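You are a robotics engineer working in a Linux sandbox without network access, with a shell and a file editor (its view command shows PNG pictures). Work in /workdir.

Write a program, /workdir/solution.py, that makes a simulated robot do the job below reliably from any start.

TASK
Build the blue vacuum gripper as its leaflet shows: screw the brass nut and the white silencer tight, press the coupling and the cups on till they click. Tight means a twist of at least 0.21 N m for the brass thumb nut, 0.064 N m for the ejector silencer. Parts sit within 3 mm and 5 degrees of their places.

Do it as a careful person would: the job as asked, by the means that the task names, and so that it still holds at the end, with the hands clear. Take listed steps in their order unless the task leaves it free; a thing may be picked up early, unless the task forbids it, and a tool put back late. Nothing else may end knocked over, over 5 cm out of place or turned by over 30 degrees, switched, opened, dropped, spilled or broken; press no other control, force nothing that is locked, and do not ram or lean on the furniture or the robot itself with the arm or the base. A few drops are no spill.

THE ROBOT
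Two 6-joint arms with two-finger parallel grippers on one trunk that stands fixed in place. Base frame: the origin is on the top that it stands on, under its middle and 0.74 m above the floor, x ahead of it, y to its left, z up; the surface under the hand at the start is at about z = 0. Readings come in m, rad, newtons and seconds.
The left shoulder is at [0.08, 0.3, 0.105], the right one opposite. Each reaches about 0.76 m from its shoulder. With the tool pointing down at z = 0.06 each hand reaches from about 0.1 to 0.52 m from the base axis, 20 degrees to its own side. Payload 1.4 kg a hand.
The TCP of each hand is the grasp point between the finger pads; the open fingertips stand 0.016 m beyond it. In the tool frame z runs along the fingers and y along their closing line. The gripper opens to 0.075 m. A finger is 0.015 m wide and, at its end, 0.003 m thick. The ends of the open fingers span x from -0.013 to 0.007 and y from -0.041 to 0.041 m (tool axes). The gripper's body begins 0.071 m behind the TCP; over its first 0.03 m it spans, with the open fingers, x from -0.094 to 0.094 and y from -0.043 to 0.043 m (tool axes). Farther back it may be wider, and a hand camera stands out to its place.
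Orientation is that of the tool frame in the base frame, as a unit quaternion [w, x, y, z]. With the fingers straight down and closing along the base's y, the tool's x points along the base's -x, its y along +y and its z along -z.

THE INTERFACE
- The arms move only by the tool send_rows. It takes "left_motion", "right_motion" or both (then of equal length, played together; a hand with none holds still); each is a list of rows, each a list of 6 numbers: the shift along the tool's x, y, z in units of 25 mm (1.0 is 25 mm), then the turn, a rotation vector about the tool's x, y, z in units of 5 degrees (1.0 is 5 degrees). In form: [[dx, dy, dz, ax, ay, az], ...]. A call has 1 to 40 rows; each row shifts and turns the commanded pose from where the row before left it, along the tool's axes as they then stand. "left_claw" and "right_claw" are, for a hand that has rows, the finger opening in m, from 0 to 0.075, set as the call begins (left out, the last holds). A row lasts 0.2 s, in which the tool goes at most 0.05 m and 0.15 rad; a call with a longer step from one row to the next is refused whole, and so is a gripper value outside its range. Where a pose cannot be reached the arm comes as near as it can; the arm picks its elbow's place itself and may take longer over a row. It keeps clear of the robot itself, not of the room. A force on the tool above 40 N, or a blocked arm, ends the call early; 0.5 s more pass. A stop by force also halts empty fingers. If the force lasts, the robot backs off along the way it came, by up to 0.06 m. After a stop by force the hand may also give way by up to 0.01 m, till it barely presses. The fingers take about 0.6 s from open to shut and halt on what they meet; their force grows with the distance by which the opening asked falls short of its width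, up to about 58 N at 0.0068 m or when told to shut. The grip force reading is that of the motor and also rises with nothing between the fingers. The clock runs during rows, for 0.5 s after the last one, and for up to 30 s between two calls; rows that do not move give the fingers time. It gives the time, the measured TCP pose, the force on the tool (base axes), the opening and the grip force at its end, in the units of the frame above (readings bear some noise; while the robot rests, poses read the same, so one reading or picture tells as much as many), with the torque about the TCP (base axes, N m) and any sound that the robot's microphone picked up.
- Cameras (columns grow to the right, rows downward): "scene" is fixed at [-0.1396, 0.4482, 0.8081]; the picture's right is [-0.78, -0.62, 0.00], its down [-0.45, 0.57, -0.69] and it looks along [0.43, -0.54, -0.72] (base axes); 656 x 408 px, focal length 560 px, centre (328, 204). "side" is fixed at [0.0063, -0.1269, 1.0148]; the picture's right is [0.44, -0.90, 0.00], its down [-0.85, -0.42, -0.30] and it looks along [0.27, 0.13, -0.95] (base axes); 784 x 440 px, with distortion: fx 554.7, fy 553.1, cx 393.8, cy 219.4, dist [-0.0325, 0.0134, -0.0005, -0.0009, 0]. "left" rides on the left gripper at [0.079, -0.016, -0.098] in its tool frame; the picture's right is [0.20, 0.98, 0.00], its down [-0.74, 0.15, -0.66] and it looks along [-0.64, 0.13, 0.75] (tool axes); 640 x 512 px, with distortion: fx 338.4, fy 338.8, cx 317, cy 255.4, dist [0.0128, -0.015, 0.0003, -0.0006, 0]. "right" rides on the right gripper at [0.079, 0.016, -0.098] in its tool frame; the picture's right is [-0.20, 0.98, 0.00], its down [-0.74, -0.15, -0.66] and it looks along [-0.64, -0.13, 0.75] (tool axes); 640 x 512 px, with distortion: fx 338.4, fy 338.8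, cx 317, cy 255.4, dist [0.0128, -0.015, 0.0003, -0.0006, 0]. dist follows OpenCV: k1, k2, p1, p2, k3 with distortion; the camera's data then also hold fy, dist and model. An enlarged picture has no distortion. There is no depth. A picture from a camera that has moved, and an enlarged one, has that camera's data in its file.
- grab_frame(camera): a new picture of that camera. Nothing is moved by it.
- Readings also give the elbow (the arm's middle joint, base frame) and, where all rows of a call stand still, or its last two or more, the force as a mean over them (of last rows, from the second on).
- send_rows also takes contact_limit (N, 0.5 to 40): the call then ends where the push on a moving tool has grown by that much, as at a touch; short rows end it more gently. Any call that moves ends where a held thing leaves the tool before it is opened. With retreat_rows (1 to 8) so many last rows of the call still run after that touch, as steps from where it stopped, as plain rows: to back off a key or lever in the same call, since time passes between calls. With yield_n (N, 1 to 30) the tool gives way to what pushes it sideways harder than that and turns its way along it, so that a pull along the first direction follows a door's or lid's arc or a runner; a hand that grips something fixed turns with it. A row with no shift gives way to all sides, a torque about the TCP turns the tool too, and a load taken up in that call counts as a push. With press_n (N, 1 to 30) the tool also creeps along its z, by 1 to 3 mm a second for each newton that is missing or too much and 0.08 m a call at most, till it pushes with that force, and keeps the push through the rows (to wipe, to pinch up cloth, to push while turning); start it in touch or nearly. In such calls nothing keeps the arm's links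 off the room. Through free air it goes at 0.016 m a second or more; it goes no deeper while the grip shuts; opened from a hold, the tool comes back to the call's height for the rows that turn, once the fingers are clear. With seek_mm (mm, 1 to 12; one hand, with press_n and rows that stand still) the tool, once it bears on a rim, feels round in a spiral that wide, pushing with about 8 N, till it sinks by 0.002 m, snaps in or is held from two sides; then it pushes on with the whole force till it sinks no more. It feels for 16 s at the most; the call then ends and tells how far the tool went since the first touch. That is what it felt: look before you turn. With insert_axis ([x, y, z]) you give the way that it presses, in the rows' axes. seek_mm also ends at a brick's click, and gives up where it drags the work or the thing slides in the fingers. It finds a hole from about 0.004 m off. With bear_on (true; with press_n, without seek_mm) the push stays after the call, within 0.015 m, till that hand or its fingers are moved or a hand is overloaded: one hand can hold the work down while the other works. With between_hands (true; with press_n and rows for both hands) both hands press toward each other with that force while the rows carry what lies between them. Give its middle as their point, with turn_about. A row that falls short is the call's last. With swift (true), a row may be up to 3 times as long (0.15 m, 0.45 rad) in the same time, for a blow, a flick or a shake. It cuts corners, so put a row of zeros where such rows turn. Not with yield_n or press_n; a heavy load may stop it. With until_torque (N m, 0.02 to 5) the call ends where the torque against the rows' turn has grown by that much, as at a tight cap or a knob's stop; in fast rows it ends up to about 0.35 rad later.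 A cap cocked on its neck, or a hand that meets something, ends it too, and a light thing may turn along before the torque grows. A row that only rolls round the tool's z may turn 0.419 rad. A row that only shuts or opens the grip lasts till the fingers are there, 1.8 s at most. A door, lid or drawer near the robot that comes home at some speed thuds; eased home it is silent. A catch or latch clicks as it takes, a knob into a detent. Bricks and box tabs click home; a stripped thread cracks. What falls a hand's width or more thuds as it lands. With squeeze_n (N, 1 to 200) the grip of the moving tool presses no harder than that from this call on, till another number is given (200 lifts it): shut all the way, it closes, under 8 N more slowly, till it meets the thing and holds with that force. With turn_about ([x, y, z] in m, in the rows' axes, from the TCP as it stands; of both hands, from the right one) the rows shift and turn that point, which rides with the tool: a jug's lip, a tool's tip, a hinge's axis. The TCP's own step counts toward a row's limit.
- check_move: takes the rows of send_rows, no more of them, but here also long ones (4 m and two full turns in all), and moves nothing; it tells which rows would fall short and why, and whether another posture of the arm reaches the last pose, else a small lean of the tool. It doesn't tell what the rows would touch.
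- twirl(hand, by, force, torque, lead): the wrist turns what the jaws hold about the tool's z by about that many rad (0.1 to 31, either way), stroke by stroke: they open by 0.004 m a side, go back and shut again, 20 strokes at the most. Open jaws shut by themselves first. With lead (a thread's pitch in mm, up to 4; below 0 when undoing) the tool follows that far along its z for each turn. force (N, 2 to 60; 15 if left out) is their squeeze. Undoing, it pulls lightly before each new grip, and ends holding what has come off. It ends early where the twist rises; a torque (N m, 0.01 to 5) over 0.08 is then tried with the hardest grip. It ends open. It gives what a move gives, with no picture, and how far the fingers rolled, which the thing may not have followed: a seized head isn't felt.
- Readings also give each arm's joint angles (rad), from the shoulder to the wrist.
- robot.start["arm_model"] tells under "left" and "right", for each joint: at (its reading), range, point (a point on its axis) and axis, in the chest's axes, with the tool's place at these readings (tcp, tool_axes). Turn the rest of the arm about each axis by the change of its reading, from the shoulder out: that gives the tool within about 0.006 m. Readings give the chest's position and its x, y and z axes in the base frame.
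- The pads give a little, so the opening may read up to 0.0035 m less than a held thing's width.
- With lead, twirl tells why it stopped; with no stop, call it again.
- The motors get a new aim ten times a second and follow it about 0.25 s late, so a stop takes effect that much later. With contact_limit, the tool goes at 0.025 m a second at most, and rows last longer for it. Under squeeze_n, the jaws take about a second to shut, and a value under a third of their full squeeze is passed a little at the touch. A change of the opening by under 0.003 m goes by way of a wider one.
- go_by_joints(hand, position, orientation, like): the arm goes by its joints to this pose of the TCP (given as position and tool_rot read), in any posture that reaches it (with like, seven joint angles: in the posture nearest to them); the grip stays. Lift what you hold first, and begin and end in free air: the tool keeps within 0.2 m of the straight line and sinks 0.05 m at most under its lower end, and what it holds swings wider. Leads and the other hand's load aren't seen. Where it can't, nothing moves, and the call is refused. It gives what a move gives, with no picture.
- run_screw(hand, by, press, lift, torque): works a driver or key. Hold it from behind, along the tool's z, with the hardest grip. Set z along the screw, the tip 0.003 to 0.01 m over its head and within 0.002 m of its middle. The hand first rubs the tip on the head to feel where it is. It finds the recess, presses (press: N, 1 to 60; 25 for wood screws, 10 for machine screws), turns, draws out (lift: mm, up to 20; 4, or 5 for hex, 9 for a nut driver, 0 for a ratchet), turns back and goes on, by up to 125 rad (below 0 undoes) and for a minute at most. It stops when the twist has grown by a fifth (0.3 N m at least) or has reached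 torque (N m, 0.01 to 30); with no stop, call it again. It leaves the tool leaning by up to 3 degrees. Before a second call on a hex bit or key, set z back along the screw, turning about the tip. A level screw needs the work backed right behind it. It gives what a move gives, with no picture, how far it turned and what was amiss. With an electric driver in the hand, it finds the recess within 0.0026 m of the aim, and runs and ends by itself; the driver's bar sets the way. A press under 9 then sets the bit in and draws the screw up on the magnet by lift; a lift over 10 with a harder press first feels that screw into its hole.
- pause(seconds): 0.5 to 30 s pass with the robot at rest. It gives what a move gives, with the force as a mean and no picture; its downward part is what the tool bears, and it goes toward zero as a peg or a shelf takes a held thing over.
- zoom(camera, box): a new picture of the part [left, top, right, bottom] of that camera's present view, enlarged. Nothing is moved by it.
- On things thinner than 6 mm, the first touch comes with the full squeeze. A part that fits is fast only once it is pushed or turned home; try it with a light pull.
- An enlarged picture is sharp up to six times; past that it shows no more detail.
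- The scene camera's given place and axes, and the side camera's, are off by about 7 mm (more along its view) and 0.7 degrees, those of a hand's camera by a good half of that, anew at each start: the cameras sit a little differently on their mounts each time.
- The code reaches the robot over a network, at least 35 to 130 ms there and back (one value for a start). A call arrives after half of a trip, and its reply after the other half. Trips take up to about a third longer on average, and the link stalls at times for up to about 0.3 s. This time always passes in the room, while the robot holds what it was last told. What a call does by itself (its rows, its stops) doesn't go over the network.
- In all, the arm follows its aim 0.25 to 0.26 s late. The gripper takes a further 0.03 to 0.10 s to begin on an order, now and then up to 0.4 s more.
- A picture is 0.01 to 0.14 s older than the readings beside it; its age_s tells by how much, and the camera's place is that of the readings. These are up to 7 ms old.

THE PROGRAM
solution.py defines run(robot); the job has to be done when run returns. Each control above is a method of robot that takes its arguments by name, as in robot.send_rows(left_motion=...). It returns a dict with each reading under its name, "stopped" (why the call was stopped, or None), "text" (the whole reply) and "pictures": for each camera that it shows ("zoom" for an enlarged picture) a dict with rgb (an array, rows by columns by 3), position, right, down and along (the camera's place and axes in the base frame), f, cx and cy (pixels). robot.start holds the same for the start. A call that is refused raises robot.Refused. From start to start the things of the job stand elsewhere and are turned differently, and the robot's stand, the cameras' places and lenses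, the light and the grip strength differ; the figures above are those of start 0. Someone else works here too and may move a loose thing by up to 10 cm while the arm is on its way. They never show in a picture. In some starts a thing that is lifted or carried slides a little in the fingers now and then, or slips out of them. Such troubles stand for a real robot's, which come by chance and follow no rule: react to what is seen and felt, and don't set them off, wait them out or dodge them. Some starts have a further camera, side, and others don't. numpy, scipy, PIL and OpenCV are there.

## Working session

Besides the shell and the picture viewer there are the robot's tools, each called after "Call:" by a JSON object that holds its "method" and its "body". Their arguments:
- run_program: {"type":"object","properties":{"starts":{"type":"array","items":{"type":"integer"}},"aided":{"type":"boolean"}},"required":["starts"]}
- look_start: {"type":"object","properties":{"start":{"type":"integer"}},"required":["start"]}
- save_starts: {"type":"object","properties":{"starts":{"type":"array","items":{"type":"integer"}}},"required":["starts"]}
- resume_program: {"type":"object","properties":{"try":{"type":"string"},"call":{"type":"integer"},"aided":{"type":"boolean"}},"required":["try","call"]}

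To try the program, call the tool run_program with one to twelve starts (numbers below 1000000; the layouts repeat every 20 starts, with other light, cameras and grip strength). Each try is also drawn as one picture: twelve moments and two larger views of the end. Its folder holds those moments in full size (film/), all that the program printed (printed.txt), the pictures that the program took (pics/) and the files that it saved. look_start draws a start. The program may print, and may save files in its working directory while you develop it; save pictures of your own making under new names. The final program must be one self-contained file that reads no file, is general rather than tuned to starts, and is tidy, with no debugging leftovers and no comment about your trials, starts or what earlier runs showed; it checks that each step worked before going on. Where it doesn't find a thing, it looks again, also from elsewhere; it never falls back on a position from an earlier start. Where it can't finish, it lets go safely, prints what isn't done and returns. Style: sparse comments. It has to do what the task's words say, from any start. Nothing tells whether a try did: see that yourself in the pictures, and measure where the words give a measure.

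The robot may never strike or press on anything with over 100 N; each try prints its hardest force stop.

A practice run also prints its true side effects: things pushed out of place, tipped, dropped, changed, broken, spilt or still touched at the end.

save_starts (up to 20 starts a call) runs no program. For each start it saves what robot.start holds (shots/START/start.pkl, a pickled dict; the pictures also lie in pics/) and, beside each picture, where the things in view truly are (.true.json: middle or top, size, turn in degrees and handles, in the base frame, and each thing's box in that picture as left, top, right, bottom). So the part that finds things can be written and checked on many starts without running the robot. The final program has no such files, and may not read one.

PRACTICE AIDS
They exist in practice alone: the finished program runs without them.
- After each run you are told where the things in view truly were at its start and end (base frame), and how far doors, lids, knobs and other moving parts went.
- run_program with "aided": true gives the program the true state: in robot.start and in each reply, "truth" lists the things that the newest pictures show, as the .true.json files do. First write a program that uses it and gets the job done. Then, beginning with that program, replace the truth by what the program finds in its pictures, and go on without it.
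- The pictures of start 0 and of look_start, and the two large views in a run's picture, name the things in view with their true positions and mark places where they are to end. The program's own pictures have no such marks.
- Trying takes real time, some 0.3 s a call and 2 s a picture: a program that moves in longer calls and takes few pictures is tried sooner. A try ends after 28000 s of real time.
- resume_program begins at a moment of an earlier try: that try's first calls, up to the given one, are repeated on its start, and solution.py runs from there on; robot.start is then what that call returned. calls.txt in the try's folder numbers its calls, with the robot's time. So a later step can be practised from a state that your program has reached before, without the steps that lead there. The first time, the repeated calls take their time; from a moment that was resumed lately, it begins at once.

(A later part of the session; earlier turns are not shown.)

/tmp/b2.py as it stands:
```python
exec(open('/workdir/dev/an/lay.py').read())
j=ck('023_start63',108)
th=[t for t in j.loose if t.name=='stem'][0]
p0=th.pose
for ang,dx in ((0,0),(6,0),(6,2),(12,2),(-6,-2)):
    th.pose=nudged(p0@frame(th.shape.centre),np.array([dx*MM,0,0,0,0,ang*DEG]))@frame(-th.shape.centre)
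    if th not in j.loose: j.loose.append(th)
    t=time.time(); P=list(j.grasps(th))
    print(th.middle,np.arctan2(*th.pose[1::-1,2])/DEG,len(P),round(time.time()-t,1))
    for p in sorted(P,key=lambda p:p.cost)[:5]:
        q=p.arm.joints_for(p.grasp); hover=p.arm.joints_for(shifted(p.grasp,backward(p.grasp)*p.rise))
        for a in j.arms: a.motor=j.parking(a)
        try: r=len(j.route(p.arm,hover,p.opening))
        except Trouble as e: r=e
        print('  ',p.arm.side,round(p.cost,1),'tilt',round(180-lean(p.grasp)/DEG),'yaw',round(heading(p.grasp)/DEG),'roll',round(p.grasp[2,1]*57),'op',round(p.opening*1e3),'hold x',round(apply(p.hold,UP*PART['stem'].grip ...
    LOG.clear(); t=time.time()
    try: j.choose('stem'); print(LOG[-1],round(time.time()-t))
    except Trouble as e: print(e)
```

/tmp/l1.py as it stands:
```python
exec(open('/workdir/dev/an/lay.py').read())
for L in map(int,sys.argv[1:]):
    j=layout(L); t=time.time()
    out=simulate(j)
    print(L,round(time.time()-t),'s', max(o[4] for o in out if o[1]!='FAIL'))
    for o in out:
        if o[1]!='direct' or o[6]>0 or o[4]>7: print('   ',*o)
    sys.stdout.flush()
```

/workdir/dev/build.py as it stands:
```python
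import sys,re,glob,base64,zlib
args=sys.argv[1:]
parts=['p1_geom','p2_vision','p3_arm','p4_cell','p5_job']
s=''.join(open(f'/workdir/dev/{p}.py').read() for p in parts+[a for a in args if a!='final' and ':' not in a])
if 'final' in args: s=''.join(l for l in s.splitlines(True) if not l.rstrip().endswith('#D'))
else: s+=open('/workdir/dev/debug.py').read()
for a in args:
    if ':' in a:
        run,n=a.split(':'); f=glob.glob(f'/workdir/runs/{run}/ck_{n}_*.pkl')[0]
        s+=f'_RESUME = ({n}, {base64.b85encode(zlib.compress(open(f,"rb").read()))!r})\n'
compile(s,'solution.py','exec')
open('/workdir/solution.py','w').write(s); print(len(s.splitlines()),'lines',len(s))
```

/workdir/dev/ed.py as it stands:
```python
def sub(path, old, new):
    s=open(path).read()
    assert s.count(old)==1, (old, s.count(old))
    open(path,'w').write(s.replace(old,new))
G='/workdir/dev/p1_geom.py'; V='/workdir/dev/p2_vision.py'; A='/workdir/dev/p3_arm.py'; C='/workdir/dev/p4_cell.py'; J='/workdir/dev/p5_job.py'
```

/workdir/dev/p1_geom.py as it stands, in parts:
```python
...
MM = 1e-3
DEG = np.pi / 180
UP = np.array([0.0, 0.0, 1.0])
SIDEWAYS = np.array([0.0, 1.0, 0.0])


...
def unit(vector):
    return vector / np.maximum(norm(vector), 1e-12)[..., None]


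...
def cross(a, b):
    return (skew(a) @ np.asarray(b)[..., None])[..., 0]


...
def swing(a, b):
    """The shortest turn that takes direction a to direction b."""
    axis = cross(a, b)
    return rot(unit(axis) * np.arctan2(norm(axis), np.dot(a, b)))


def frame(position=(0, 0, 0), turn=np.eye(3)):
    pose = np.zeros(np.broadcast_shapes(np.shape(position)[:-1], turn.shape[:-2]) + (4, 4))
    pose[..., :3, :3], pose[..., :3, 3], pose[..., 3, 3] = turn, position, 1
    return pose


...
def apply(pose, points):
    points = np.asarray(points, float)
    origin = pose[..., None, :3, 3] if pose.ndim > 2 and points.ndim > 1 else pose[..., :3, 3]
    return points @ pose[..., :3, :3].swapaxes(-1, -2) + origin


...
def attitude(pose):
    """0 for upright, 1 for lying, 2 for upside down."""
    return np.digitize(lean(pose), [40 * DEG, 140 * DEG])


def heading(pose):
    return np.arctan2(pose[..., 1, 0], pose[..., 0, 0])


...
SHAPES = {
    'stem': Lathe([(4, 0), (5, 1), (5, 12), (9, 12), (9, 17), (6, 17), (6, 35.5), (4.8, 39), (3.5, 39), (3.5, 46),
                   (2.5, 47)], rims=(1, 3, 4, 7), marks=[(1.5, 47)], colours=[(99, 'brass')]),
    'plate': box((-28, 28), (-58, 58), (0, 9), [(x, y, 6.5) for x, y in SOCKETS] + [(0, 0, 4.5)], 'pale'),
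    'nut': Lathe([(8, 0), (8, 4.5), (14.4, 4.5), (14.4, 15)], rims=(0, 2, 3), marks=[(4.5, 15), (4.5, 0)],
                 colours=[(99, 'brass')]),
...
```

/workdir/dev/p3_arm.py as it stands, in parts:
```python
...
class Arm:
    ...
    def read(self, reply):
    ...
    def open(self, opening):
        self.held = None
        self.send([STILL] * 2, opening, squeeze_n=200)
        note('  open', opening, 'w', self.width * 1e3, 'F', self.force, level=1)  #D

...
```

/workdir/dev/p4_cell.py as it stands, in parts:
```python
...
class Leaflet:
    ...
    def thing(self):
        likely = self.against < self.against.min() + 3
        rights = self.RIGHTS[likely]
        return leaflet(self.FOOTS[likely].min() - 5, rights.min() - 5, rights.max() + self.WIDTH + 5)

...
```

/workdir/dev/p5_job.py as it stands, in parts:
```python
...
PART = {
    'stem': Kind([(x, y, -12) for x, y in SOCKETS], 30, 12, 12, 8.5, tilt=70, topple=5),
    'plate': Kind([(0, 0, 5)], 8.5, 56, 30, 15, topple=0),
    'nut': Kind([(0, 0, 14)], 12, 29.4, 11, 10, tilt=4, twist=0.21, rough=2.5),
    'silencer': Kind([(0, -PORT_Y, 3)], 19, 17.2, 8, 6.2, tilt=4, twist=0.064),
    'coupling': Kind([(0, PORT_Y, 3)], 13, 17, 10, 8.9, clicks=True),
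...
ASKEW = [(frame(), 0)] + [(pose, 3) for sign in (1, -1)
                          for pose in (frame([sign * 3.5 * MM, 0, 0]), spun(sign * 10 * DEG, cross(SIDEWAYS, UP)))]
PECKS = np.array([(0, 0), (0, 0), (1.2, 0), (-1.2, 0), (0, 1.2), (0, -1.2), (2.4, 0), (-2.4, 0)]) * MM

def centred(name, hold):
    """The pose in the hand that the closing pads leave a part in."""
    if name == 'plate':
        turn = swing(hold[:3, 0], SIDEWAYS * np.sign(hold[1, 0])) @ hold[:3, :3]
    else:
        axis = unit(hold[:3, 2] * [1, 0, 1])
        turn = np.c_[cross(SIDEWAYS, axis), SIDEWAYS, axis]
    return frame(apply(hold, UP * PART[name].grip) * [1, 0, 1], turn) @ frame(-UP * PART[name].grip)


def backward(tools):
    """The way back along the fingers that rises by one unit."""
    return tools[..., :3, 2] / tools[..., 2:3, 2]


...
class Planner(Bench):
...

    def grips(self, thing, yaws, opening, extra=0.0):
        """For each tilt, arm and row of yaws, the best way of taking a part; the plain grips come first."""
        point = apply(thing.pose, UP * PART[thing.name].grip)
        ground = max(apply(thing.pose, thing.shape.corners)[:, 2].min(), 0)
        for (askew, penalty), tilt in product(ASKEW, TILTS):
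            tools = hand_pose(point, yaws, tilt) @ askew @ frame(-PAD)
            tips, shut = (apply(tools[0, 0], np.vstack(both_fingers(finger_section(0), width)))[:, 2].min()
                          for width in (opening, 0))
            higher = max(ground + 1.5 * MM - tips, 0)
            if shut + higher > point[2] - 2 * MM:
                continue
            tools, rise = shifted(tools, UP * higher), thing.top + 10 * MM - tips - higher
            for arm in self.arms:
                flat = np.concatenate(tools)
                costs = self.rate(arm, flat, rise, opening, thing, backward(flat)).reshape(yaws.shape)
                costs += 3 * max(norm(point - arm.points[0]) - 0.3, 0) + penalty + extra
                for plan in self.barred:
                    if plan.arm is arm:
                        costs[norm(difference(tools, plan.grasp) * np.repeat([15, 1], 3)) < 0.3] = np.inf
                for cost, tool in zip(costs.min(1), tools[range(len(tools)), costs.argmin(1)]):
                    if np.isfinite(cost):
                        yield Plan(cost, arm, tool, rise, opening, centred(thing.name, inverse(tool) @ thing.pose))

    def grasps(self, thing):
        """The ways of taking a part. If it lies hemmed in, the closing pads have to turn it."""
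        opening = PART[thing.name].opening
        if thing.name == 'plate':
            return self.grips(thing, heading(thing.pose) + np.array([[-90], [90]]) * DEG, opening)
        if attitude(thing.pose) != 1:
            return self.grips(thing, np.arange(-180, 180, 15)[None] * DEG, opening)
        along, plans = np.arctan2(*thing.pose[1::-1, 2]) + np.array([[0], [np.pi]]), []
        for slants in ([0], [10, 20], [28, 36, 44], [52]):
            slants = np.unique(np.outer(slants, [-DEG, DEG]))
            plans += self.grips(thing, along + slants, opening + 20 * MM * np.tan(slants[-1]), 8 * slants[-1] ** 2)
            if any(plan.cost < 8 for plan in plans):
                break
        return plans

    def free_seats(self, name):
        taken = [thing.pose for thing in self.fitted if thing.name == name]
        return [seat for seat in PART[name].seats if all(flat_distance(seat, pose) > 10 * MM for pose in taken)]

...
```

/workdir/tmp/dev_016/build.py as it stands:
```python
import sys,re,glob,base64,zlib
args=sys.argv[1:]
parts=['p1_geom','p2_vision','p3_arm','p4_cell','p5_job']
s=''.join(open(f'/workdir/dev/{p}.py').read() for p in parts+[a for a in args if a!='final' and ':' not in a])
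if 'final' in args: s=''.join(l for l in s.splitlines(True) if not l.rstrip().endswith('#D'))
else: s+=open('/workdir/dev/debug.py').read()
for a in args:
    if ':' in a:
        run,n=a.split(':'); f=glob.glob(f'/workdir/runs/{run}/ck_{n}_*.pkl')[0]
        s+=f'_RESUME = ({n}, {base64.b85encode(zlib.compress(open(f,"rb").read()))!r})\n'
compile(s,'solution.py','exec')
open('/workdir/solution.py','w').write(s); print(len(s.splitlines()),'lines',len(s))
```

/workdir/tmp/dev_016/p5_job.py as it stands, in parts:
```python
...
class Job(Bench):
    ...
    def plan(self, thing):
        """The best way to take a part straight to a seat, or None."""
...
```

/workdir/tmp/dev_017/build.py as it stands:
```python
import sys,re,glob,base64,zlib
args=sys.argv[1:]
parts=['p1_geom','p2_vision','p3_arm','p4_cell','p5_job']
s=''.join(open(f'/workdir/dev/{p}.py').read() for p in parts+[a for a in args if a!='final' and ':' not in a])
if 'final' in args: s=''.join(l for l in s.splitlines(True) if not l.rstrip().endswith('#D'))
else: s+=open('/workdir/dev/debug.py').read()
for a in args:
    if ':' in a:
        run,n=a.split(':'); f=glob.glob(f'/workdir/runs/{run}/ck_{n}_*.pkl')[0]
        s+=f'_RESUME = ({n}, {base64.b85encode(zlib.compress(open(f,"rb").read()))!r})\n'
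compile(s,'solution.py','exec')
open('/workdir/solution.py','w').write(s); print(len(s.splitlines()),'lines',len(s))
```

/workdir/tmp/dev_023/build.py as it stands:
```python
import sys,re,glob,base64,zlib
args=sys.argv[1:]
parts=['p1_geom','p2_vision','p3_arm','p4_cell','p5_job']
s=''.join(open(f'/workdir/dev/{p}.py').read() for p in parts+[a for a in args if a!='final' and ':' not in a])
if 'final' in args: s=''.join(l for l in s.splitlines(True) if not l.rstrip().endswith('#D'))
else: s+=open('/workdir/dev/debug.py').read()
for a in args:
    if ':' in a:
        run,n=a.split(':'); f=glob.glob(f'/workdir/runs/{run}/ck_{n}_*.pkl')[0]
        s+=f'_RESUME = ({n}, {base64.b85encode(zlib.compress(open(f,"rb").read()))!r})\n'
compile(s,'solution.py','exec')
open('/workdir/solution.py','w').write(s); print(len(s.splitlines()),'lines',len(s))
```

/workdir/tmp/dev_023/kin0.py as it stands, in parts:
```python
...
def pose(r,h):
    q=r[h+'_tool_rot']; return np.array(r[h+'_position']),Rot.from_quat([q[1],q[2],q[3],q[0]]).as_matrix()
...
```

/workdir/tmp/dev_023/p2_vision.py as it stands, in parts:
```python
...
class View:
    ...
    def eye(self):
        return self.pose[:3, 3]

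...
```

```bash
cd /workdir && grep -n "\.width\|\.opening" dev/p5_job.py | grep -v "note(" | cut -c1-170; grep -v '^  ' runs/022_start43/log.txt | grep -E 'MARK|PLAN|TROUBLE|held' | sed -n 14,50p | cut -c1-200
```

```text
11:        self.grip, self.width = grip * MM, width * MM  # the height on it where the pads close, and its width there
12:        self.opening = min(self.width + 14 * MM, WIDEST)
118:        opening = PART[thing.name].opening
139:        cost = np.tile(self.rate(arm, tools, kind.entry + HOVER, kind.opening), 2)
154:        cost = self.rate(arm, self.body @ seats @ inverse(hold), kind.entry + HOVER, kind.width + 8 * MM)
190:        cost = self.rate(plan.arm, tools[ok], 15 * MM, kind.width + 9 * MM, thing) + np.abs(slack[ok]) / (5 * DEG)
266:        self.travel(arm, arm.joints_for(shifted(plan.grasp, backward(plan.grasp) * plan.rise)), plan.opening)
277:                self.rate(arm, grasp[None], plan.rise, plan.opening, thing, way, least=0)[0]):
289:            arm.open(plan.opening)
297:        return arm.held is not None and -8 * MM < arm.width - PART[arm.held.name].width < 2.5 * MM
328:        arm.open(max(arm.width, PART[arm.held.name].width) + 10 * MM)
354:            gaps = arm.gaps(np.nan_to_num(q), self.obstacles(arm), arm.width, arm.held)
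508:        self.travel(arm, arm.joints_for(shifted(goal, UP * (kind.entry + HOVER))), kind.opening)
510:        arm.move(shifted(goal, UP * self.height()), opening=kind.opening)
546:        free = np.isfinite(self.rate(arm, tools, kind.entry, kind.opening))
551:        squeeze, margin, start = 7.5 * kind.twist / kind.width, 1.6, self.height()
563:            arm.open(kind.opening)
567:                squeeze, margin = min(1.2 * squeeze, 2 * 7.5 * kind.twist / kind.width), max(margin - 0.1, 1.15)
606:                arm.open(PART[arm.held.name].opening)
[178 #99] held stem [np.float64(0.67)] 58 [ 6.5  0.  38.1]mm [-0.  -0.1 -0.1 -0.2 -3.2  0. ] axis [-176.6   -1.4]
[181 #101] held stem [np.float64(0.82)] 72 [ 6.7 -0.  37.8]mm [ 0.2 -0.1 -0.4  0.3 -1.7 -0.1] axis [-174.9   -1.1]
[190 #107] MARK stem
[190 #107] PLAN stem shifting [  29.5 -149.7    7.8]mm right 6.1 tilt 10 [ 109.  -186.9   11.6]mm
[206 #112] TROUBLE the stem needs another grip
[206 #112] MARK stem
[206 #112] PLAN stem shifting [  29.3 -147.1    8.9]mm right 7.5 tilt 20 [  65.8 -141.6   11.6]mm
[206 #112] TROUBLE no free way for the right arm
[206 #112] MARK stem
[206 #112] PLAN stem shifting [  29.3 -147.1    8.9]mm right 12.7 tilt 20 [  70.6 -145.3   11.6]mm
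[237 #118] TROUBLE the stem needs another grip
[237 #118] MARK stem
[237 #118] PLAN stem shifting [  29.4 -146.4   10.1]mm right 13.1 tilt 20 [  70.6 -145.3   11.6]mm
[260 #126] held stem [np.float64(0.71)] 74 [29.   0.2 -1.7]mm [  0.    0.2   0.7   0.6 -22.3   1.2] axis [-885.    -1.4]
[263 #129] held stem [np.float64(0.81)] 84 [29.1  0.2 -1.8]mm [ 0.08  0.03 -0.12  0.65  0.79  1.23] axis [-884.6   -2.8]
[270 #133] MARK stem
[270 #133] PLAN stem righting [  82.6 -126.2    7.8]mm left 13.6 tilt 43 [ 84.5 -65.3   0. ]mm
[292 #144] held stem [np.float64(0.87)] 47 [-21.8   0.   28.5]mm [-0.5  0.  -0.4  0.1  6.5  0.2] axis [828.1   0.2]
[304 #148] held stem [np.float64(0.89)] 48 [-22.   -0.   28.5]mm [-0.11 -0.03  0.07 -0.05 -0.81 -0.07] axis [828.6   0.1]
[310 #152] MARK stem
[310 #152] PLAN stem direct [ 85.7 -67.   23.5]mm right 4.1 tilt 0 None
[334 #163] held stem [np.float64(0.71)] 55 [ 2.3 -0.1 37.6]mm [ 1.  -0.1 -0.3 -0.2  3.3  0. ] axis [-4.7 -0.2]
[342 #167] held stem [np.float64(0.58)] 46 [ 2.4 -0.1 37.9]mm [ 0.2  0.   0.3  1.1  8.3 -0. ] axis [-13.    0.9]
[345 #169] held stem [np.float64(0.72)] 56 [ 2.2 -0.1 37.6]mm [-0.2 -0.  -0.3  1.2 -9.5 -0. ] axis [-3.5  2.1]
[354 #175] MARK plate
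[354 #175] PLAN plate direct [ 208.2 -393.9    3.8]mm right 5 tilt 0 None
[361 #180] TROUBLE the plate is not where it was seen
[361 #180] MARK plate
[375 #185] PLAN plate direct [ 120.9 -413.6    4.5]mm right 5.5 tilt 0 None
[390 #194] held plate [np.float64(0.91)] 201 [-1.   0.1 17.3]mm [0.2 0.1 0.1 3.  1.3 6.3] axis [6.6 3. ]
[390 #194] TROUBLE no free way for the right arm
[390 #194] TROUBLE no free way for the right arm
[390 #194] TROUBLE no free way for the right arm
[390 #194] TROUBLE no free way for the right arm
[390 #194] TROUBLE no free way for the right arm
[390 #194] TROUBLE no free way for the right arm
[390 #194] TROUBLE no free way for the right arm
```

```bash
cd /workdir && python - <<'E'
exec(open('/workdir/dev/ed.py').read())
s=open(J).read()
a=s.index("def centred("); b=s.index("def backward")
s=s[:a]+'''def endwise(hold):
    return abs(hold[1, 2]) > 0.85


def span(name, hold):
    """How wide a part is between the pads."""
    return SHAPES[name].height if endwise(hold) else PART[name].width


def centred(name, hold):
    """The pose in the hand that the closing pads leave a part in."""
    middle = SHAPES[name].centre if endwise(hold) else UP * PART[name].grip
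    if name == 'plate':
        turn = swing(hold[:3, 0], SIDEWAYS * np.sign(hold[1, 0])) @ hold[:3, :3]
    else:
        axis, level = (SIDEWAYS * np.sign(hold[1, 2]), AHEAD) if endwise(hold) else (unit(hold[:3, 2] * [1, 0, 1]), SIDEWAYS)
        turn = np.c_[cross(level, axis), level, axis]
    return frame(apply(hold, middle) * [1, 0, 1], turn) @ frame(-middle)


'''+s[b:]
a=s.index("    def grasps(self"); b=s.index("    def free_seats")
s=s[:a]+'''    def grasps(self, thing):
        """The ways of taking a part. One that lies hemmed in is taken by its ends, or turned by the closing pads."""
        kind, length = PART[thing.name], thing.shape.height
        if thing.name == 'plate':
            return self.grips(thing, kind.grip, heading(thing.pose) + np.array([[-90], [90]]) * DEG, kind.opening)
        if attitude(thing.pose) != 1:
            return self.grips(thing, kind.grip, np.arange(-180, 180, 15)[None] * DEG, kind.opening)
        along, plans = np.arctan2(*thing.pose[1::-1, 2]) + np.array([[0], [np.pi]]), []
        for height, slants, opening, extra in ((kind.grip, [0], kind.opening, 0),
                                               (kind.grip, [-20, -10, 10, 20], kind.opening + 7 * MM, 1),
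                                               (length / 2, [85, 90, 95], length + 14 * MM, 2),
                                               (kind.grip, [-44, -36, -28, 28, 36, 44], kind.opening + 20 * MM, 5)):
            plans += self.grips(thing, height, along + np.array(slants) * DEG, opening, extra)
            if any(plan.cost < 8 for plan in plans):
                break
        return plans

'''+s[b:]
open(J,'w').write(s)
sub(J,"def grips(self, thing, yaws, opening, extra=0.0):","def grips(self, thing, height, yaws, opening, extra=0.0):")
sub(J,"point = apply(thing.pose, UP * PART[thing.name].grip)\n        ground","point = apply(thing.pose, UP * height)\n        ground")
sub(J,"cross(SIDEWAYS, UP)))]","AHEAD))]")
sub(G,'''UP = np.array([0.0, 0.0, 1.0])
SIDEWAYS = np.array([0.0, 1.0, 0.0])
''','''AHEAD, SIDEWAYS, UP = np.eye(3)
''')
sub(J,"15 * MM, kind.width + 9 * MM, thing) + np.abs(slack[ok]) / (5 * DEG)","15 * MM, span(thing.name, plan.hold) + 9 * MM, thing)\n        cost += np.abs(slack[ok]) / (5 * DEG)")
sub(J,"arm.width - PART[arm.held.name].width < 2.5 * MM","arm.width - span(arm.held.name, arm.held.pose) < 2.5 * MM")
sub(J,"max(arm.width, PART[arm.held.name].width) + 10 * MM","max(arm.width, span(arm.held.name, arm.held.pose)) + 10 * MM")
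E
python dev/build.py; python /tmp/b2.py
```

```text
2045 lines 103984
[ 0.029 -0.149  0.008] 105.0 27 4.5
   left 6.4 tilt 10 yaw -160 roll 0 op 61 hold x 0.3 q [1.445 0.631 1.445 1.059 1.385 1.784] 2
   left 6.6 tilt 20 yaw -160 roll 0 op 61 hold x -0.2 q [1.381 0.627 1.515 0.976 1.21  1.727] 2
   left 7.0 tilt 30 yaw -165 roll 0 op 61 hold x -0.9 q [1.323 0.7   1.475 0.997 1.03  1.572] 2
   left 7.2 tilt 37 yaw 20 roll 0 op 61 hold x 2.7 q [ 1.456  0.596  1.494  0.914  0.933 -1.293] 2
   left 7.4 tilt 37 yaw -165 roll 0 op 61 hold x -1.3 q [1.289 0.733 1.487 0.978 0.908 1.529] 2
('PLAN', 'stem', 'shifting', array([ 0.029, -0.149,  0.008]), 'left', np.float64(10.7), 'tilt', 20, array([ 0.114, -0.19 ,  0.012])) 16
[ 0.029 -0.149  0.008] 111.0 31 4.0
   left 6.3 tilt 10 yaw -154 roll 0 op 61 hold x 0.3 q [1.45  0.598 1.501 1.017 1.39  1.895] 2
   left 6.6 tilt 20 yaw -159 roll 0 op 61 hold x -0.2 q [1.382 0.619 1.529 0.964 1.211 1.746] 2
   left 7.0 tilt 30 yaw -164 roll 0 op 61 hold x -0.9 q [1.323 0.689 1.495 0.979 1.031 1.592] 2
   left 7.2 tilt 37 yaw 26 roll 0 op 61 hold x 2.7 q [ 1.461  0.551  1.572  0.804  0.956 -1.16 ] 2
   left 7.4 tilt 37 yaw -164 roll 0 op 61 hold x -1.3 q [1.289 0.721 1.509 0.955 0.908 1.551] 2
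('PLAN', 'stem', 'shifting', array([ 0.029, -0.149,  0.008]), 'left', np.float64(10.6), 'tilt', 10, array([ 0.114, -0.19 ,  0.012])) 16
[ 0.031 -0.149  0.008] 111.0 31 5.2
   left 6.3 tilt 10 yaw -154 roll 0 op 61 hold x 0.3 q [1.445 0.599 1.499 1.019 1.39  1.891] 2
   left 6.6 tilt 20 yaw -159 roll 0 op 61 hold x -0.2 q [1.377 0.621 1.526 0.967 1.21  1.741] 2
   left 7.0 tilt 30 yaw -164 roll 0 op 61 hold x -0.9 q [1.318 0.691 1.49  0.983 1.03  1.587] 2
   left 7.2 tilt 37 yaw 26 roll 0 op 61 hold x 2.7 q [ 1.456  0.552  1.569  0.808  0.955 -1.166] 2
   left 7.4 tilt 37 yaw -164 roll 0 op 61 hold x -1.3 q [1.284 0.724 1.504 0.96  0.908 1.545] 2
('PLAN', 'stem', 'shifting', array([ 0.031, -0.149,  0.008]), 'left', np.float64(10.6), 'tilt', 10, array([ 0.114, -0.19 ,  0.012])) 17
[ 0.031 -0.149  0.008] 117.0 36 4.5
   left 6.2 tilt 10 yaw -158 roll 0 op 61 hold x 0.3 q [1.442 0.621 1.462 1.046 1.386 1.816] 2
   left 6.6 tilt 20 yaw -158 roll 0 op 61 hold x -0.2 q [1.378 0.613 1.54  0.954 1.212 1.761] 2
   right 7.0 tilt 37 yaw -148 roll 0 op 61 hold x -1.3 q [1.147 0.316 2.239 1.193 1.231 0.558] 2
   left 7.1 tilt 30 yaw -158 roll 0 op 61 hold x -0.9 q [1.321 0.628 1.6   0.874 1.035 1.711] 2
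   left 7.2 tilt 37 yaw 32 roll 0 op 61 hold x 2.7 q [ 1.463  0.511  1.64   0.705  0.985 -1.035] 2
('PLAN', 'stem', 'shifting', array([ 0.031, -0.149,  0.008]), 'left', np.float64(10.6), 'tilt', 10, array([ 0.114, -0.19 ,  0.012])) 24
[ 0.027 -0.149  0.008] 99.0 23 5.5
   left 6.6 tilt 10 yaw -166 roll 0 op 61 hold x 0.3 q [1.447 0.666 1.387 1.101 1.382 1.679] 2
   left 7.0 tilt 20 yaw -166 roll 0 op 61 hold x -0.2 q [1.384 0.676 1.432 1.048 1.206 1.617] 2
   left 7.2 tilt 30 yaw -166 roll 0 op 61 hold x -0.9 q [1.328 0.708 1.461 1.011 1.03  1.557] 2
   left 7.3 tilt 37 yaw 14 roll 0 op 61 hold x 2.7 q [ 1.458  0.643  1.412  1.025  0.92  -1.421] 2
   left 7.9 tilt 37 yaw -166 roll 0 op 61 hold x -1.3 q [1.294 0.743 1.47  0.995 0.909 1.513] 2
('PLAN', 'stem', 'shifting', array([ 0.027, -0.149,  0.008]), 'left', np.float64(11.0), 'tilt', 10, array([ 0.114, -0.19 ,  0.012])) 21
```

```bash
cd /workdir && (python /tmp/l1.py 0 1 2 4 5 6 7 8 9 10 > /tmp/o1.txt 2>&1 & python /tmp/l1.py 11 12 13 14 15 16 17 18 19 > /tmp/o2.txt 2>&1; wait); cat /tmp/o1.txt /tmp/o2.txt
```

```text
0 7 s 6.9
    stem direct [0.329 0.22  0.024] left 5.2 tilt 20 None
    cup direct [ 0.154 -0.104  0.012] right 3.8 tilt 10 None
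1 6 s 7.1
    nut direct [ 0.339 -0.192  0.007] right 7.1 tilt 0 None
    coupling direct [0.449 0.016 0.012] left 5.9 tilt 10 None
    cup direct [0.315 0.243 0.012] left 4.3 tilt 10 None
2 11 s 6.9
    cup FAIL
4 7 s 6.7
    stem direct [ 0.48  -0.063  0.024] right 5.6 tilt 10 None
    stem direct [0.463 0.123 0.024] left 5.6 tilt 20 None
5 6 s 6.8
    cup direct [ 0.129 -0.167  0.012] right 3.8 tilt 10 None
6 12 s 8.4
    stem direct [0.292 0.16  0.024] left 5.2 tilt 20 None
    nut direct [ 0.078 -0.167  0.007] right 8.4 tilt 0 None
    cup direct [0.407 0.05  0.012] right 4.5 tilt 10 None
7 5 s 6.9
8 6 s 6.8
    stem direct [0.311 0.121 0.024] left 5.0 tilt 10 None
    stem direct [0.473 0.132 0.024] left 6.7 tilt 30 None
9 21 s 6.8
    stem direct [0.439 0.061 0.024] left 4.6 tilt 10 None
    nut shifting [0.388 0.234 0.007] left 3.9 tilt 0 [ 0.22  -0.048  0.   ]
    silencer shifting [0.475 0.146 0.015] left 3.6 tilt 0 [ 0.22  -0.048  0.   ]
    cup direct [ 0.309 -0.227  0.012] right 3.8 tilt 10 None
10 4 s 6.9
    stem direct [0.419 0.041 0.024] left 4.5 tilt 10 None
    cup direct [0.454 0.238 0.012] left 4.6 tilt 10 None
11 8 s 6.9
    cup direct [0.471 0.184 0.012] left 6.5 tilt 30 None
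12 21 s 9.5
    silencer shifting [ 0.11  -0.23   0.015] right 9.5 tilt 20 [ 0.13  -0.028  0.   ]
13 6 s 6.9
    stem direct [0.431 0.064 0.024] left 4.5 tilt 10 None
    stem direct [0.276 0.207 0.024] left 5.2 tilt 20 None
    cup direct [0.479 0.193 0.012] left 5.2 tilt 20 None
14 6 s 6.8
    stem direct [0.483 0.077 0.024] left 5.8 tilt 20 None
    stem direct [0.501 0.224 0.024] left 5.7 tilt 20 None
    cup direct [ 0.199 -0.148  0.012] right 3.8 tilt 10 None
15 4 s 6.8
    stem direct [0.424 0.038 0.024] left 4.6 tilt 10 None
    cup direct [0.461 0.092 0.012] left 4.2 tilt 10 None
    cup direct [ 0.383 -0.368  0.012] right 3.9 tilt 10 None
16 5 s 7.0
    cup direct [0.478 0.042 0.012] right 5.5 tilt 20 None
17 6 s 7.7
    nut direct [0.236 0.128 0.007] right 7.7 tilt 0 None
    cup direct [0.431 0.056 0.012] left 4.2 tilt 10 None
    cup direct [ 0.161 -0.058  0.012] right 3.8 tilt 10 None
18 10 s 9.4
    stem direct [0.327 0.213 0.024] left 6.0 tilt 20 None
    silencer direct [0.275 0.155 0.015] right 9.4 tilt 10 None
19 6 s 7.4
    stem direct [0.448 0.103 0.024] left 6.7 tilt 30 None
    coupling direct [ 0.134 -0.252  0.012] right 7.4 tilt 10 None
```

Call:
{"method": "run_program", "body": {"starts": [83,72,34,35,36,39]}}

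```text
start 83: the program ran to its end; ended at 911 s after 465 calls; force stops 0; side effects: none; picture: runs/026_start83/film.png
truly, at the start (base frame, m): cup stem middle [0.13, -0.19, 0.024], turned -62.0 degrees; cup stem middle [0.032, -0.147, 0.008], turned 58.0 degrees; cup stem middle [0.432, 0.094, 0.024], turned -82.0 degrees; cup stem middle [0.103, 0.02, 0.024], turned 150.0 degrees; clamp plate middle [0.209, -0.394, 0.005], turned -8.0 degrees; brass thumb nut middle [0.244, 0.125, 0.008], turned 97.0 degrees; ejector silencer middle [0.386, 0.038, 0.015], turned 167.0 degrees; hose coupling middle [0.136, -0.104, 0.012], turned -157.0 degrees; suction cup middle [0.345, 0.149, 0.012], turned -79.0 degrees; suction cup middle [0.17, 0.066, 0.012], turned 150.0 degrees; suction cup middle [0.199, -0.315, 0.012], turned -143.0 degrees; suction cup middle [0.274, -0.321, 0.012], turned 39.0 degrees; pump diaphragm middle [0.368, 0.305, 0.007], turned -90.0 degrees; inlet filter middle [0.365, 0.23, 0.02], turned -90.0 degrees; vacuum gripper leaflet middle [0.491, -0.216, 0.133], turned -89.0 degrees; valve plate middle [0.26, 0.308, 0.005], turned -90.0 degrees
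truly, at the end (base frame, m): cup stem middle [0.257, -0.2, 0.055], turned -47.0 degrees; cup stem middle [0.222, -0.2, 0.055], turned 11.0 degrees; cup stem middle [0.223, -0.11, 0.055], turned 37.0 degrees; cup stem middle [0.257, -0.11, 0.055], turned 105.0 degrees; clamp plate middle [0.239, -0.154, 0.053], turned 90.0 degrees; brass thumb nut middle [0.24, -0.155, 0.065], turned 9.0 degrees; ejector silencer middle [0.24, -0.241, 0.062], turned 171.0 degrees; hose coupling middle [0.24, -0.069, 0.059], turned -171.0 degrees; suction cup middle [0.222, -0.2, 0.083], turned -168.0 degrees; suction cup middle [0.223, -0.11, 0.083], turned -119.0 degrees; suction cup middle [0.257, -0.2, 0.083], turned -68.0 degrees; suction cup middle [0.257, -0.11, 0.083], turned 85.0 degrees; link pipe middle [0.135, 0.475, 0.013], turned -90.0 degrees; pump drive middle [0.24, 0.475, 0.05], turned -90.0 degrees; black thumb nut middle [0.135, 0.365, 0.008], turned -90.0 degrees; green lens middle [0.07, -0.555, 0.028], turned -90.0 degrees
The gripper is built.

start 72: the program ran to its end; ended at 884 s after 440 calls; force stops 0; side effects: none; picture: runs/026_start72/film.png
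truly, at the start (base frame, m): cup stem middle [0.373, -0.016, 0.024], turned 98.0 degrees; cup stem middle [0.412, 0.17, 0.024], turned -172.0 degrees; cup stem middle [0.305, -0.19, 0.024], turned -108.0 degrees; cup stem middle [0.179, 0.192, 0.024], turned -154.0 degrees; clamp plate middle [0.294, -0.286, 0.005], turned -95.0 degrees; brass thumb nut middle [0.129, -0.143, 0.008], turned -22.0 degrees; ejector silencer middle [0.11, -0.23, 0.015], turned 153.0 degrees; hose coupling middle [0.165, 0.009, 0.012], turned 138.0 degrees; suction cup middle [0.224, 0.121, 0.012], turned -16.0 degrees; suction cup middle [0.158, -0.083, 0.012], turned -129.0 degrees; suction cup middle [0.359, -0.273, 0.012], turned 75.0 degrees; suction cup middle [0.374, -0.124, 0.012], turned 179.0 degrees; inlet filter middle [0.415, 0.33, 0.02], turned -90.0 degrees; blue pump head middle [0.31, 0.32, 0.013], turned -90.0 degrees; pump diaphragm middle [0.418, 0.405, 0.007], turned -90.0 degrees; valve plate middle [0.31, 0.408, 0.005], turned -90.0 degrees
truly, at the end (base frame, m): cup stem middle [0.272, -0.1, 0.055], turned 23.0 degrees; cup stem middle [0.273, -0.01, 0.055], turned -67.0 degrees; cup stem middle [0.306, -0.1, 0.055], turned -63.0 degrees; cup stem middle [0.307, -0.01, 0.055], turned -95.0 degrees; clamp plate middle [0.289, -0.054, 0.053], turned -90.0 degrees; brass thumb nut middle [0.29, -0.055, 0.065], turned 17.0 degrees; ejector silencer middle [0.289, -0.141, 0.062], turned 20.0 degrees; hose coupling middle [0.29, 0.031, 0.059], turned -177.0 degrees; suction cup middle [0.273, -0.01, 0.083], turned 75.0 degrees; suction cup middle [0.306, -0.1, 0.083], turned -174.0 degrees; suction cup middle [0.307, -0.01, 0.083], turned 45.0 degrees; suction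 cup middle [0.273, -0.1, 0.083], turned 178.0 degrees; green lens middle [0.12, -0.455, 0.028], turned -90.0 degrees; black thumb nut middle [0.185, 0.408, 0.008], turned -90.0 degrees; top cover middle [0.16, -0.555, 0.008], turned -90.0 degrees; red bulb middle [0.03, -0.455, 0.014], turned -90.0 degrees
The gripper is built.

start 34: the program ran to its end; ended at 864 s after 431 calls; force stops 0; side effects: none; picture: runs/026_start34/film.png
truly, at the start (base frame, m): cup stem middle [0.477, 0.18, 0.024], turned -107.0 degrees; cup stem middle [0.123, -0.045, 0.024], turned -122.0 degrees; cup stem middle [0.483, 0.077, 0.024], turned -23.0 degrees; cup stem middle [0.501, 0.224, 0.024], turned 75.0 degrees; clamp plate middle [0.439, -0.288, 0.005], turned -103.0 degrees; brass thumb nut middle [0.275, -0.343, 0.008], turned -143.0 degrees; ejector silencer middle [0.447, -0.103, 0.015], turned -123.0 degrees; hose coupling middle [0.262, -0.077, 0.012], turned -92.0 degrees; suction cup middle [0.296, 0.077, 0.012], turned -95.0 degrees; suction cup middle [0.179, -0.061, 0.012], turned -22.0 degrees; suction cup middle [0.199, -0.148, 0.012], turned 103.0 degrees; suction cup middle [0.23, 0.003, 0.012], turned 51.0 degrees; blue pump head middle [0.36, 0.32, 0.013], turned -90.0 degrees; inlet filter middle [0.465, 0.33, 0.02], turned -90.0 degrees; valve plate middle [0.36, 0.408, 0.005], turned -90.0 degrees; pump diaphragm middle [0.468, 0.405, 0.007], turned -90.0 degrees
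truly, at the end (base frame, m): cup stem middle [0.357, -0.01, 0.055], turned 28.0 degrees; cup stem middle [0.357, -0.1, 0.055], turned -165.0 degrees; cup stem middle [0.323, -0.01, 0.055], turned 126.0 degrees; cup stem middle [0.323, -0.1, 0.055], turned 30.0 degrees; clamp plate middle [0.339, -0.055, 0.053], turned -90.0 degrees; brass thumb nut middle [0.34, -0.055, 0.065], turned -52.0 degrees; ejector silencer middle [0.34, -0.141, 0.062], turned -108.0 degrees; hose coupling middle [0.34, 0.031, 0.059], turned 44.0 degrees; suction cup middle [0.323, -0.01, 0.083], turned -96.0 degrees; suction cup middle [0.357, -0.1, 0.083], turned -96.0 degrees; suction cup middle [0.357, -0.01, 0.083], turned 71.0 degrees; suction cup middle [0.323, -0.1, 0.083], turned 5.0 degrees; green lens middle [0.17, -0.455, 0.028], turned -90.0 degrees; black thumb nut middle [0.235, 0.408, 0.008], turned -90.0 degrees; black thumb nut middle [0.235, 0.465, 0.008], turned -90.0 degrees; red bulb middle [0.08, -0.455, 0.014], turned -90.0 degrees
The gripper is built.

start 35: the program ran to its end; ended at 852 s after 421 calls; force stops 0; side effects: none; picture: runs/026_start35/film.png
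truly, at the start (base frame, m): cup stem middle [0.242, -0.112, 0.024], turned -27.0 degrees; cup stem middle [0.475, 0.187, 0.024], turned -116.0 degrees; cup stem middle [0.424, 0.038, 0.024], turned 85.0 degrees; cup stem middle [0.256, 0.042, 0.024], turned -87.0 degrees; clamp plate middle [0.349, -0.231, 0.005], turned 106.0 degrees; brass thumb nut middle [0.242, -0.265, 0.008], turned 27.0 degrees; ejector silencer middle [0.172, -0.163, 0.015], turned -51.0 degrees; hose coupling middle [0.144, -0.048, 0.012], turned 19.0 degrees; suction cup middle [0.22, 0.088, 0.012], turned -152.0 degrees; suction cup middle [0.461, 0.092, 0.012], turned 50.0 degrees; suction cup middle [0.443, -0.104, 0.012], turned 108.0 degrees; suction cup middle [0.383, -0.368, 0.012], turned -77.0 degrees; blue pump head middle [0.36, 0.32, 0.013], turned -90.0 degrees; inlet filter middle [0.465, 0.33, 0.02], turned -90.0 degrees; valve plate middle [0.36, 0.408, 0.005], turned -90.0 degrees; pump diaphragm middle [0.468, 0.405, 0.007], turned -90.0 degrees
truly, at the end (base frame, m): cup stem middle [0.357, -0.1, 0.055], turned -43.0 degrees; cup stem middle [0.357, -0.01, 0.055], turned 34.0 degrees; cup stem middle [0.323, -0.01, 0.055], turned -108.0 degrees; cup stem middle [0.323, -0.1, 0.055], turned -72.0 degrees; clamp plate middle [0.34, -0.056, 0.053], turned -90.0 degrees; brass thumb nut middle [0.34, -0.055, 0.065], turned 84.0 degrees; ejector silencer middle [0.34, -0.141, 0.062], turned 21.0 degrees; hose coupling middle [0.34, 0.031, 0.059], turned 7.0 degrees; suction cup middle [0.357, -0.1, 0.083], turned 147.0 degrees; suction cup middle [0.323, -0.01, 0.083], turned 5.0 degrees; suction cup middle [0.323, -0.1, 0.083], turned 18.0 degrees; suction cup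 middle [0.357, -0.01, 0.083], turned -92.0 degrees; green lens middle [0.17, -0.455, 0.028], turned -90.0 degrees; red bulb middle [0.08, -0.455, 0.014], turned -90.0 degrees; black thumb nut middle [0.235, 0.408, 0.008], turned -90.0 degrees; black thumb nut middle [0.235, 0.465, 0.008], turned -90.0 degrees
The gripper is built.

start 36: the program ran to its end; ended at 717 s after 392 calls; force stops 0; side effects: none; picture: runs/026_start36/film.png
truly, at the start (base frame, m): cup stem middle [0.242, -0.117, 0.024], turned -112.0 degrees; cup stem middle [0.458, -0.151, 0.024], turned 20.0 degrees; cup stem middle [0.214, -0.171, 0.024], turned 23.0 degrees; cup stem middle [0.442, -0.047, 0.024], turned 40.0 degrees; clamp plate middle [0.387, -0.34, 0.005], turned -114.0 degrees; brass thumb nut middle [0.286, 0.003, 0.008], turned 81.0 degrees; ejector silencer middle [0.211, 0.075, 0.015], turned 50.0 degrees; hose coupling middle [0.192, -0.078, 0.012], turned -157.0 degrees; suction cup middle [0.281, -0.337, 0.012], turned -165.0 degrees; suction cup middle [0.478, 0.042, 0.012], turned -71.0 degrees; suction cup middle [0.194, -0.213, 0.012], turned -3.0 degrees; suction cup middle [0.148, -0.095, 0.012], turned -91.0 degrees; valve plate middle [0.36, 0.308, 0.005], turned -90.0 degrees; inlet filter middle [0.465, 0.23, 0.02], turned -90.0 degrees; pump diaphragm middle [0.468, 0.305, 0.007], turned -90.0 degrees; blue pump head middle [0.36, 0.22, 0.013], turned -90.0 degrees
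truly, at the end (base frame, m): cup stem middle [0.323, -0.11, 0.055], turned -128.0 degrees; cup stem middle [0.357, -0.2, 0.055], turned 109.0 degrees; cup stem middle [0.357, -0.11, 0.055], turned 51.0 degrees; cup stem middle [0.323, -0.2, 0.055], turned 114.0 degrees; clamp plate middle [0.34, -0.156, 0.053], turned -90.0 degrees; brass thumb nut middle [0.34, -0.155, 0.065], turned 97.0 degrees; ejector silencer middle [0.34, -0.241, 0.062], turned 107.0 degrees; hose coupling middle [0.34, -0.069, 0.059], turned 143.0 degrees; suction cup middle [0.357, -0.2, 0.083], turned -151.0 degrees; suction cup middle [0.357, -0.11, 0.083], turned -102.0 degrees; suction cup middle [0.323, -0.2, 0.083], turned 11.0 degrees; suction cup middle [0.323, -0.11, 0.083], turned -106.0 degrees; link pipe middle [0.235, 0.475, 0.013], turned -90.0 degrees; green lens middle [0.17, -0.555, 0.028], turned -90.0 degrees; black thumb nut middle [0.235, 0.365, 0.008], turned -90.0 degrees; red bulb middle [0.08, -0.555, 0.014], turned -90.0 degrees
The gripper is built.

start 39: the program ran to its end; ended at 757 s after 413 calls; force stops 0; side effects: none; picture: runs/026_start39/film.png
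truly, at the start (base frame, m): cup stem middle [0.227, -0.093, 0.024], turned -37.0 degrees; cup stem middle [0.195, 0.018, 0.024], turned -139.0 degrees; cup stem middle [0.426, -0.28, 0.024], turned 133.0 degrees; cup stem middle [0.448, 0.103, 0.024], turned -95.0 degrees; clamp plate middle [0.384, -0.424, 0.005], turned -11.0 degrees; brass thumb nut middle [0.184, -0.254, 0.008], turned -148.0 degrees; ejector silencer middle [0.209, -0.187, 0.015], turned 107.0 degrees; hose coupling middle [0.134, -0.252, 0.012], turned 37.0 degrees; suction cup middle [0.377, -0.313, 0.012], turned -153.0 degrees; suction cup middle [0.279, 0.004, 0.012], turned 54.0 degrees; suction cup middle [0.164, -0.034, 0.012], turned 98.0 degrees; suction cup middle [0.472, -0.05, 0.012], turned -7.0 degrees; valve plate middle [0.36, 0.308, 0.005], turned -90.0 degrees; pump diaphragm middle [0.468, 0.305, 0.007], turned -90.0 degrees; inlet filter middle [0.465, 0.23, 0.02], turned -90.0 degrees; blue pump head middle [0.36, 0.22, 0.013], turned -90.0 degrees
truly, at the end (base frame, m): cup stem middle [0.357, -0.11, 0.055], turned -53.0 degrees; cup stem middle [0.323, -0.11, 0.055], turned -122.0 degrees; cup stem middle [0.356, -0.2, 0.055], turned 148.0 degrees; cup stem middle [0.323, -0.2, 0.055], turned -140.0 degrees; clamp plate middle [0.339, -0.154, 0.053], turned 90.0 degrees; brass thumb nut middle [0.34, -0.155, 0.065], turned -68.0 degrees; ejector silencer middle [0.34, -0.241, 0.062], turned 172.0 degrees; hose coupling middle [0.34, -0.069, 0.059], turned -155.0 degrees; suction cup middle [0.323, -0.2, 0.083], turned -137.0 degrees; suction cup middle [0.323, -0.11, 0.083], turned 39.0 degrees; suction cup middle [0.357, -0.11, 0.083], turned 8.0 degrees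; suction cup middle [0.356, -0.2, 0.083], turned -127.0 degrees; link pipe middle [0.235, 0.475, 0.013], turned -90.0 degrees; green lens middle [0.17, -0.555, 0.028], turned -90.0 degrees; red bulb middle [0.08, -0.555, 0.014], turned -90.0 degrees; black thumb nut middle [0.235, 0.308, 0.008], turned -90.0 degrees
The gripper is built.
```

```bash
cd /workdir; cp solution.py tmp/sol_026.py; for r in runs/026_*; do echo == $r; grep -v '^  ' $r/log.txt | grep -E 'TROUBLE|SLIP|PLAN.*(righting|shifting)|cpu' | cut -c1-170; done
```

```text
== runs/026_start34
[864 #431] cpu 136
== runs/026_start35
[655 #315] TROUBLE the cup is not where it was seen
[852 #421] cpu 133
== runs/026_start36
[717 #392] cpu 120
== runs/026_start39
[224 #125] TROUBLE the right arm was stopped: stopped in row 1 (right hand): the held thing left the tool; the commanded pose is now the measured one
[757 #413] cpu 123
== runs/026_start72
[501 #240] PLAN silencer shifting [ 108.1 -231.9   14.5]mm right 11.1 tilt 20 [189.2 -29.3   0. ]mm
[884 #440] cpu 142
== runs/026_start83
[243 #117] PLAN stem shifting [  30.9 -149.2    7.8]mm left 10.4 tilt 10 [ 114.2 -190.3   11.6]mm
[243 #117] TROUBLE no free way for the left arm
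[243 #117] PLAN stem shifting [  30.9 -149.2    7.8]mm left 11.3 tilt 30 [ 114.2 -190.3   11.6]mm
[310 #136] PLAN stem righting [ 122.3 -168.     7.8]mm left 14.7 tilt 43 [ 82.9 -86.6   0. ]mm
[911 #465] cpu 193
```

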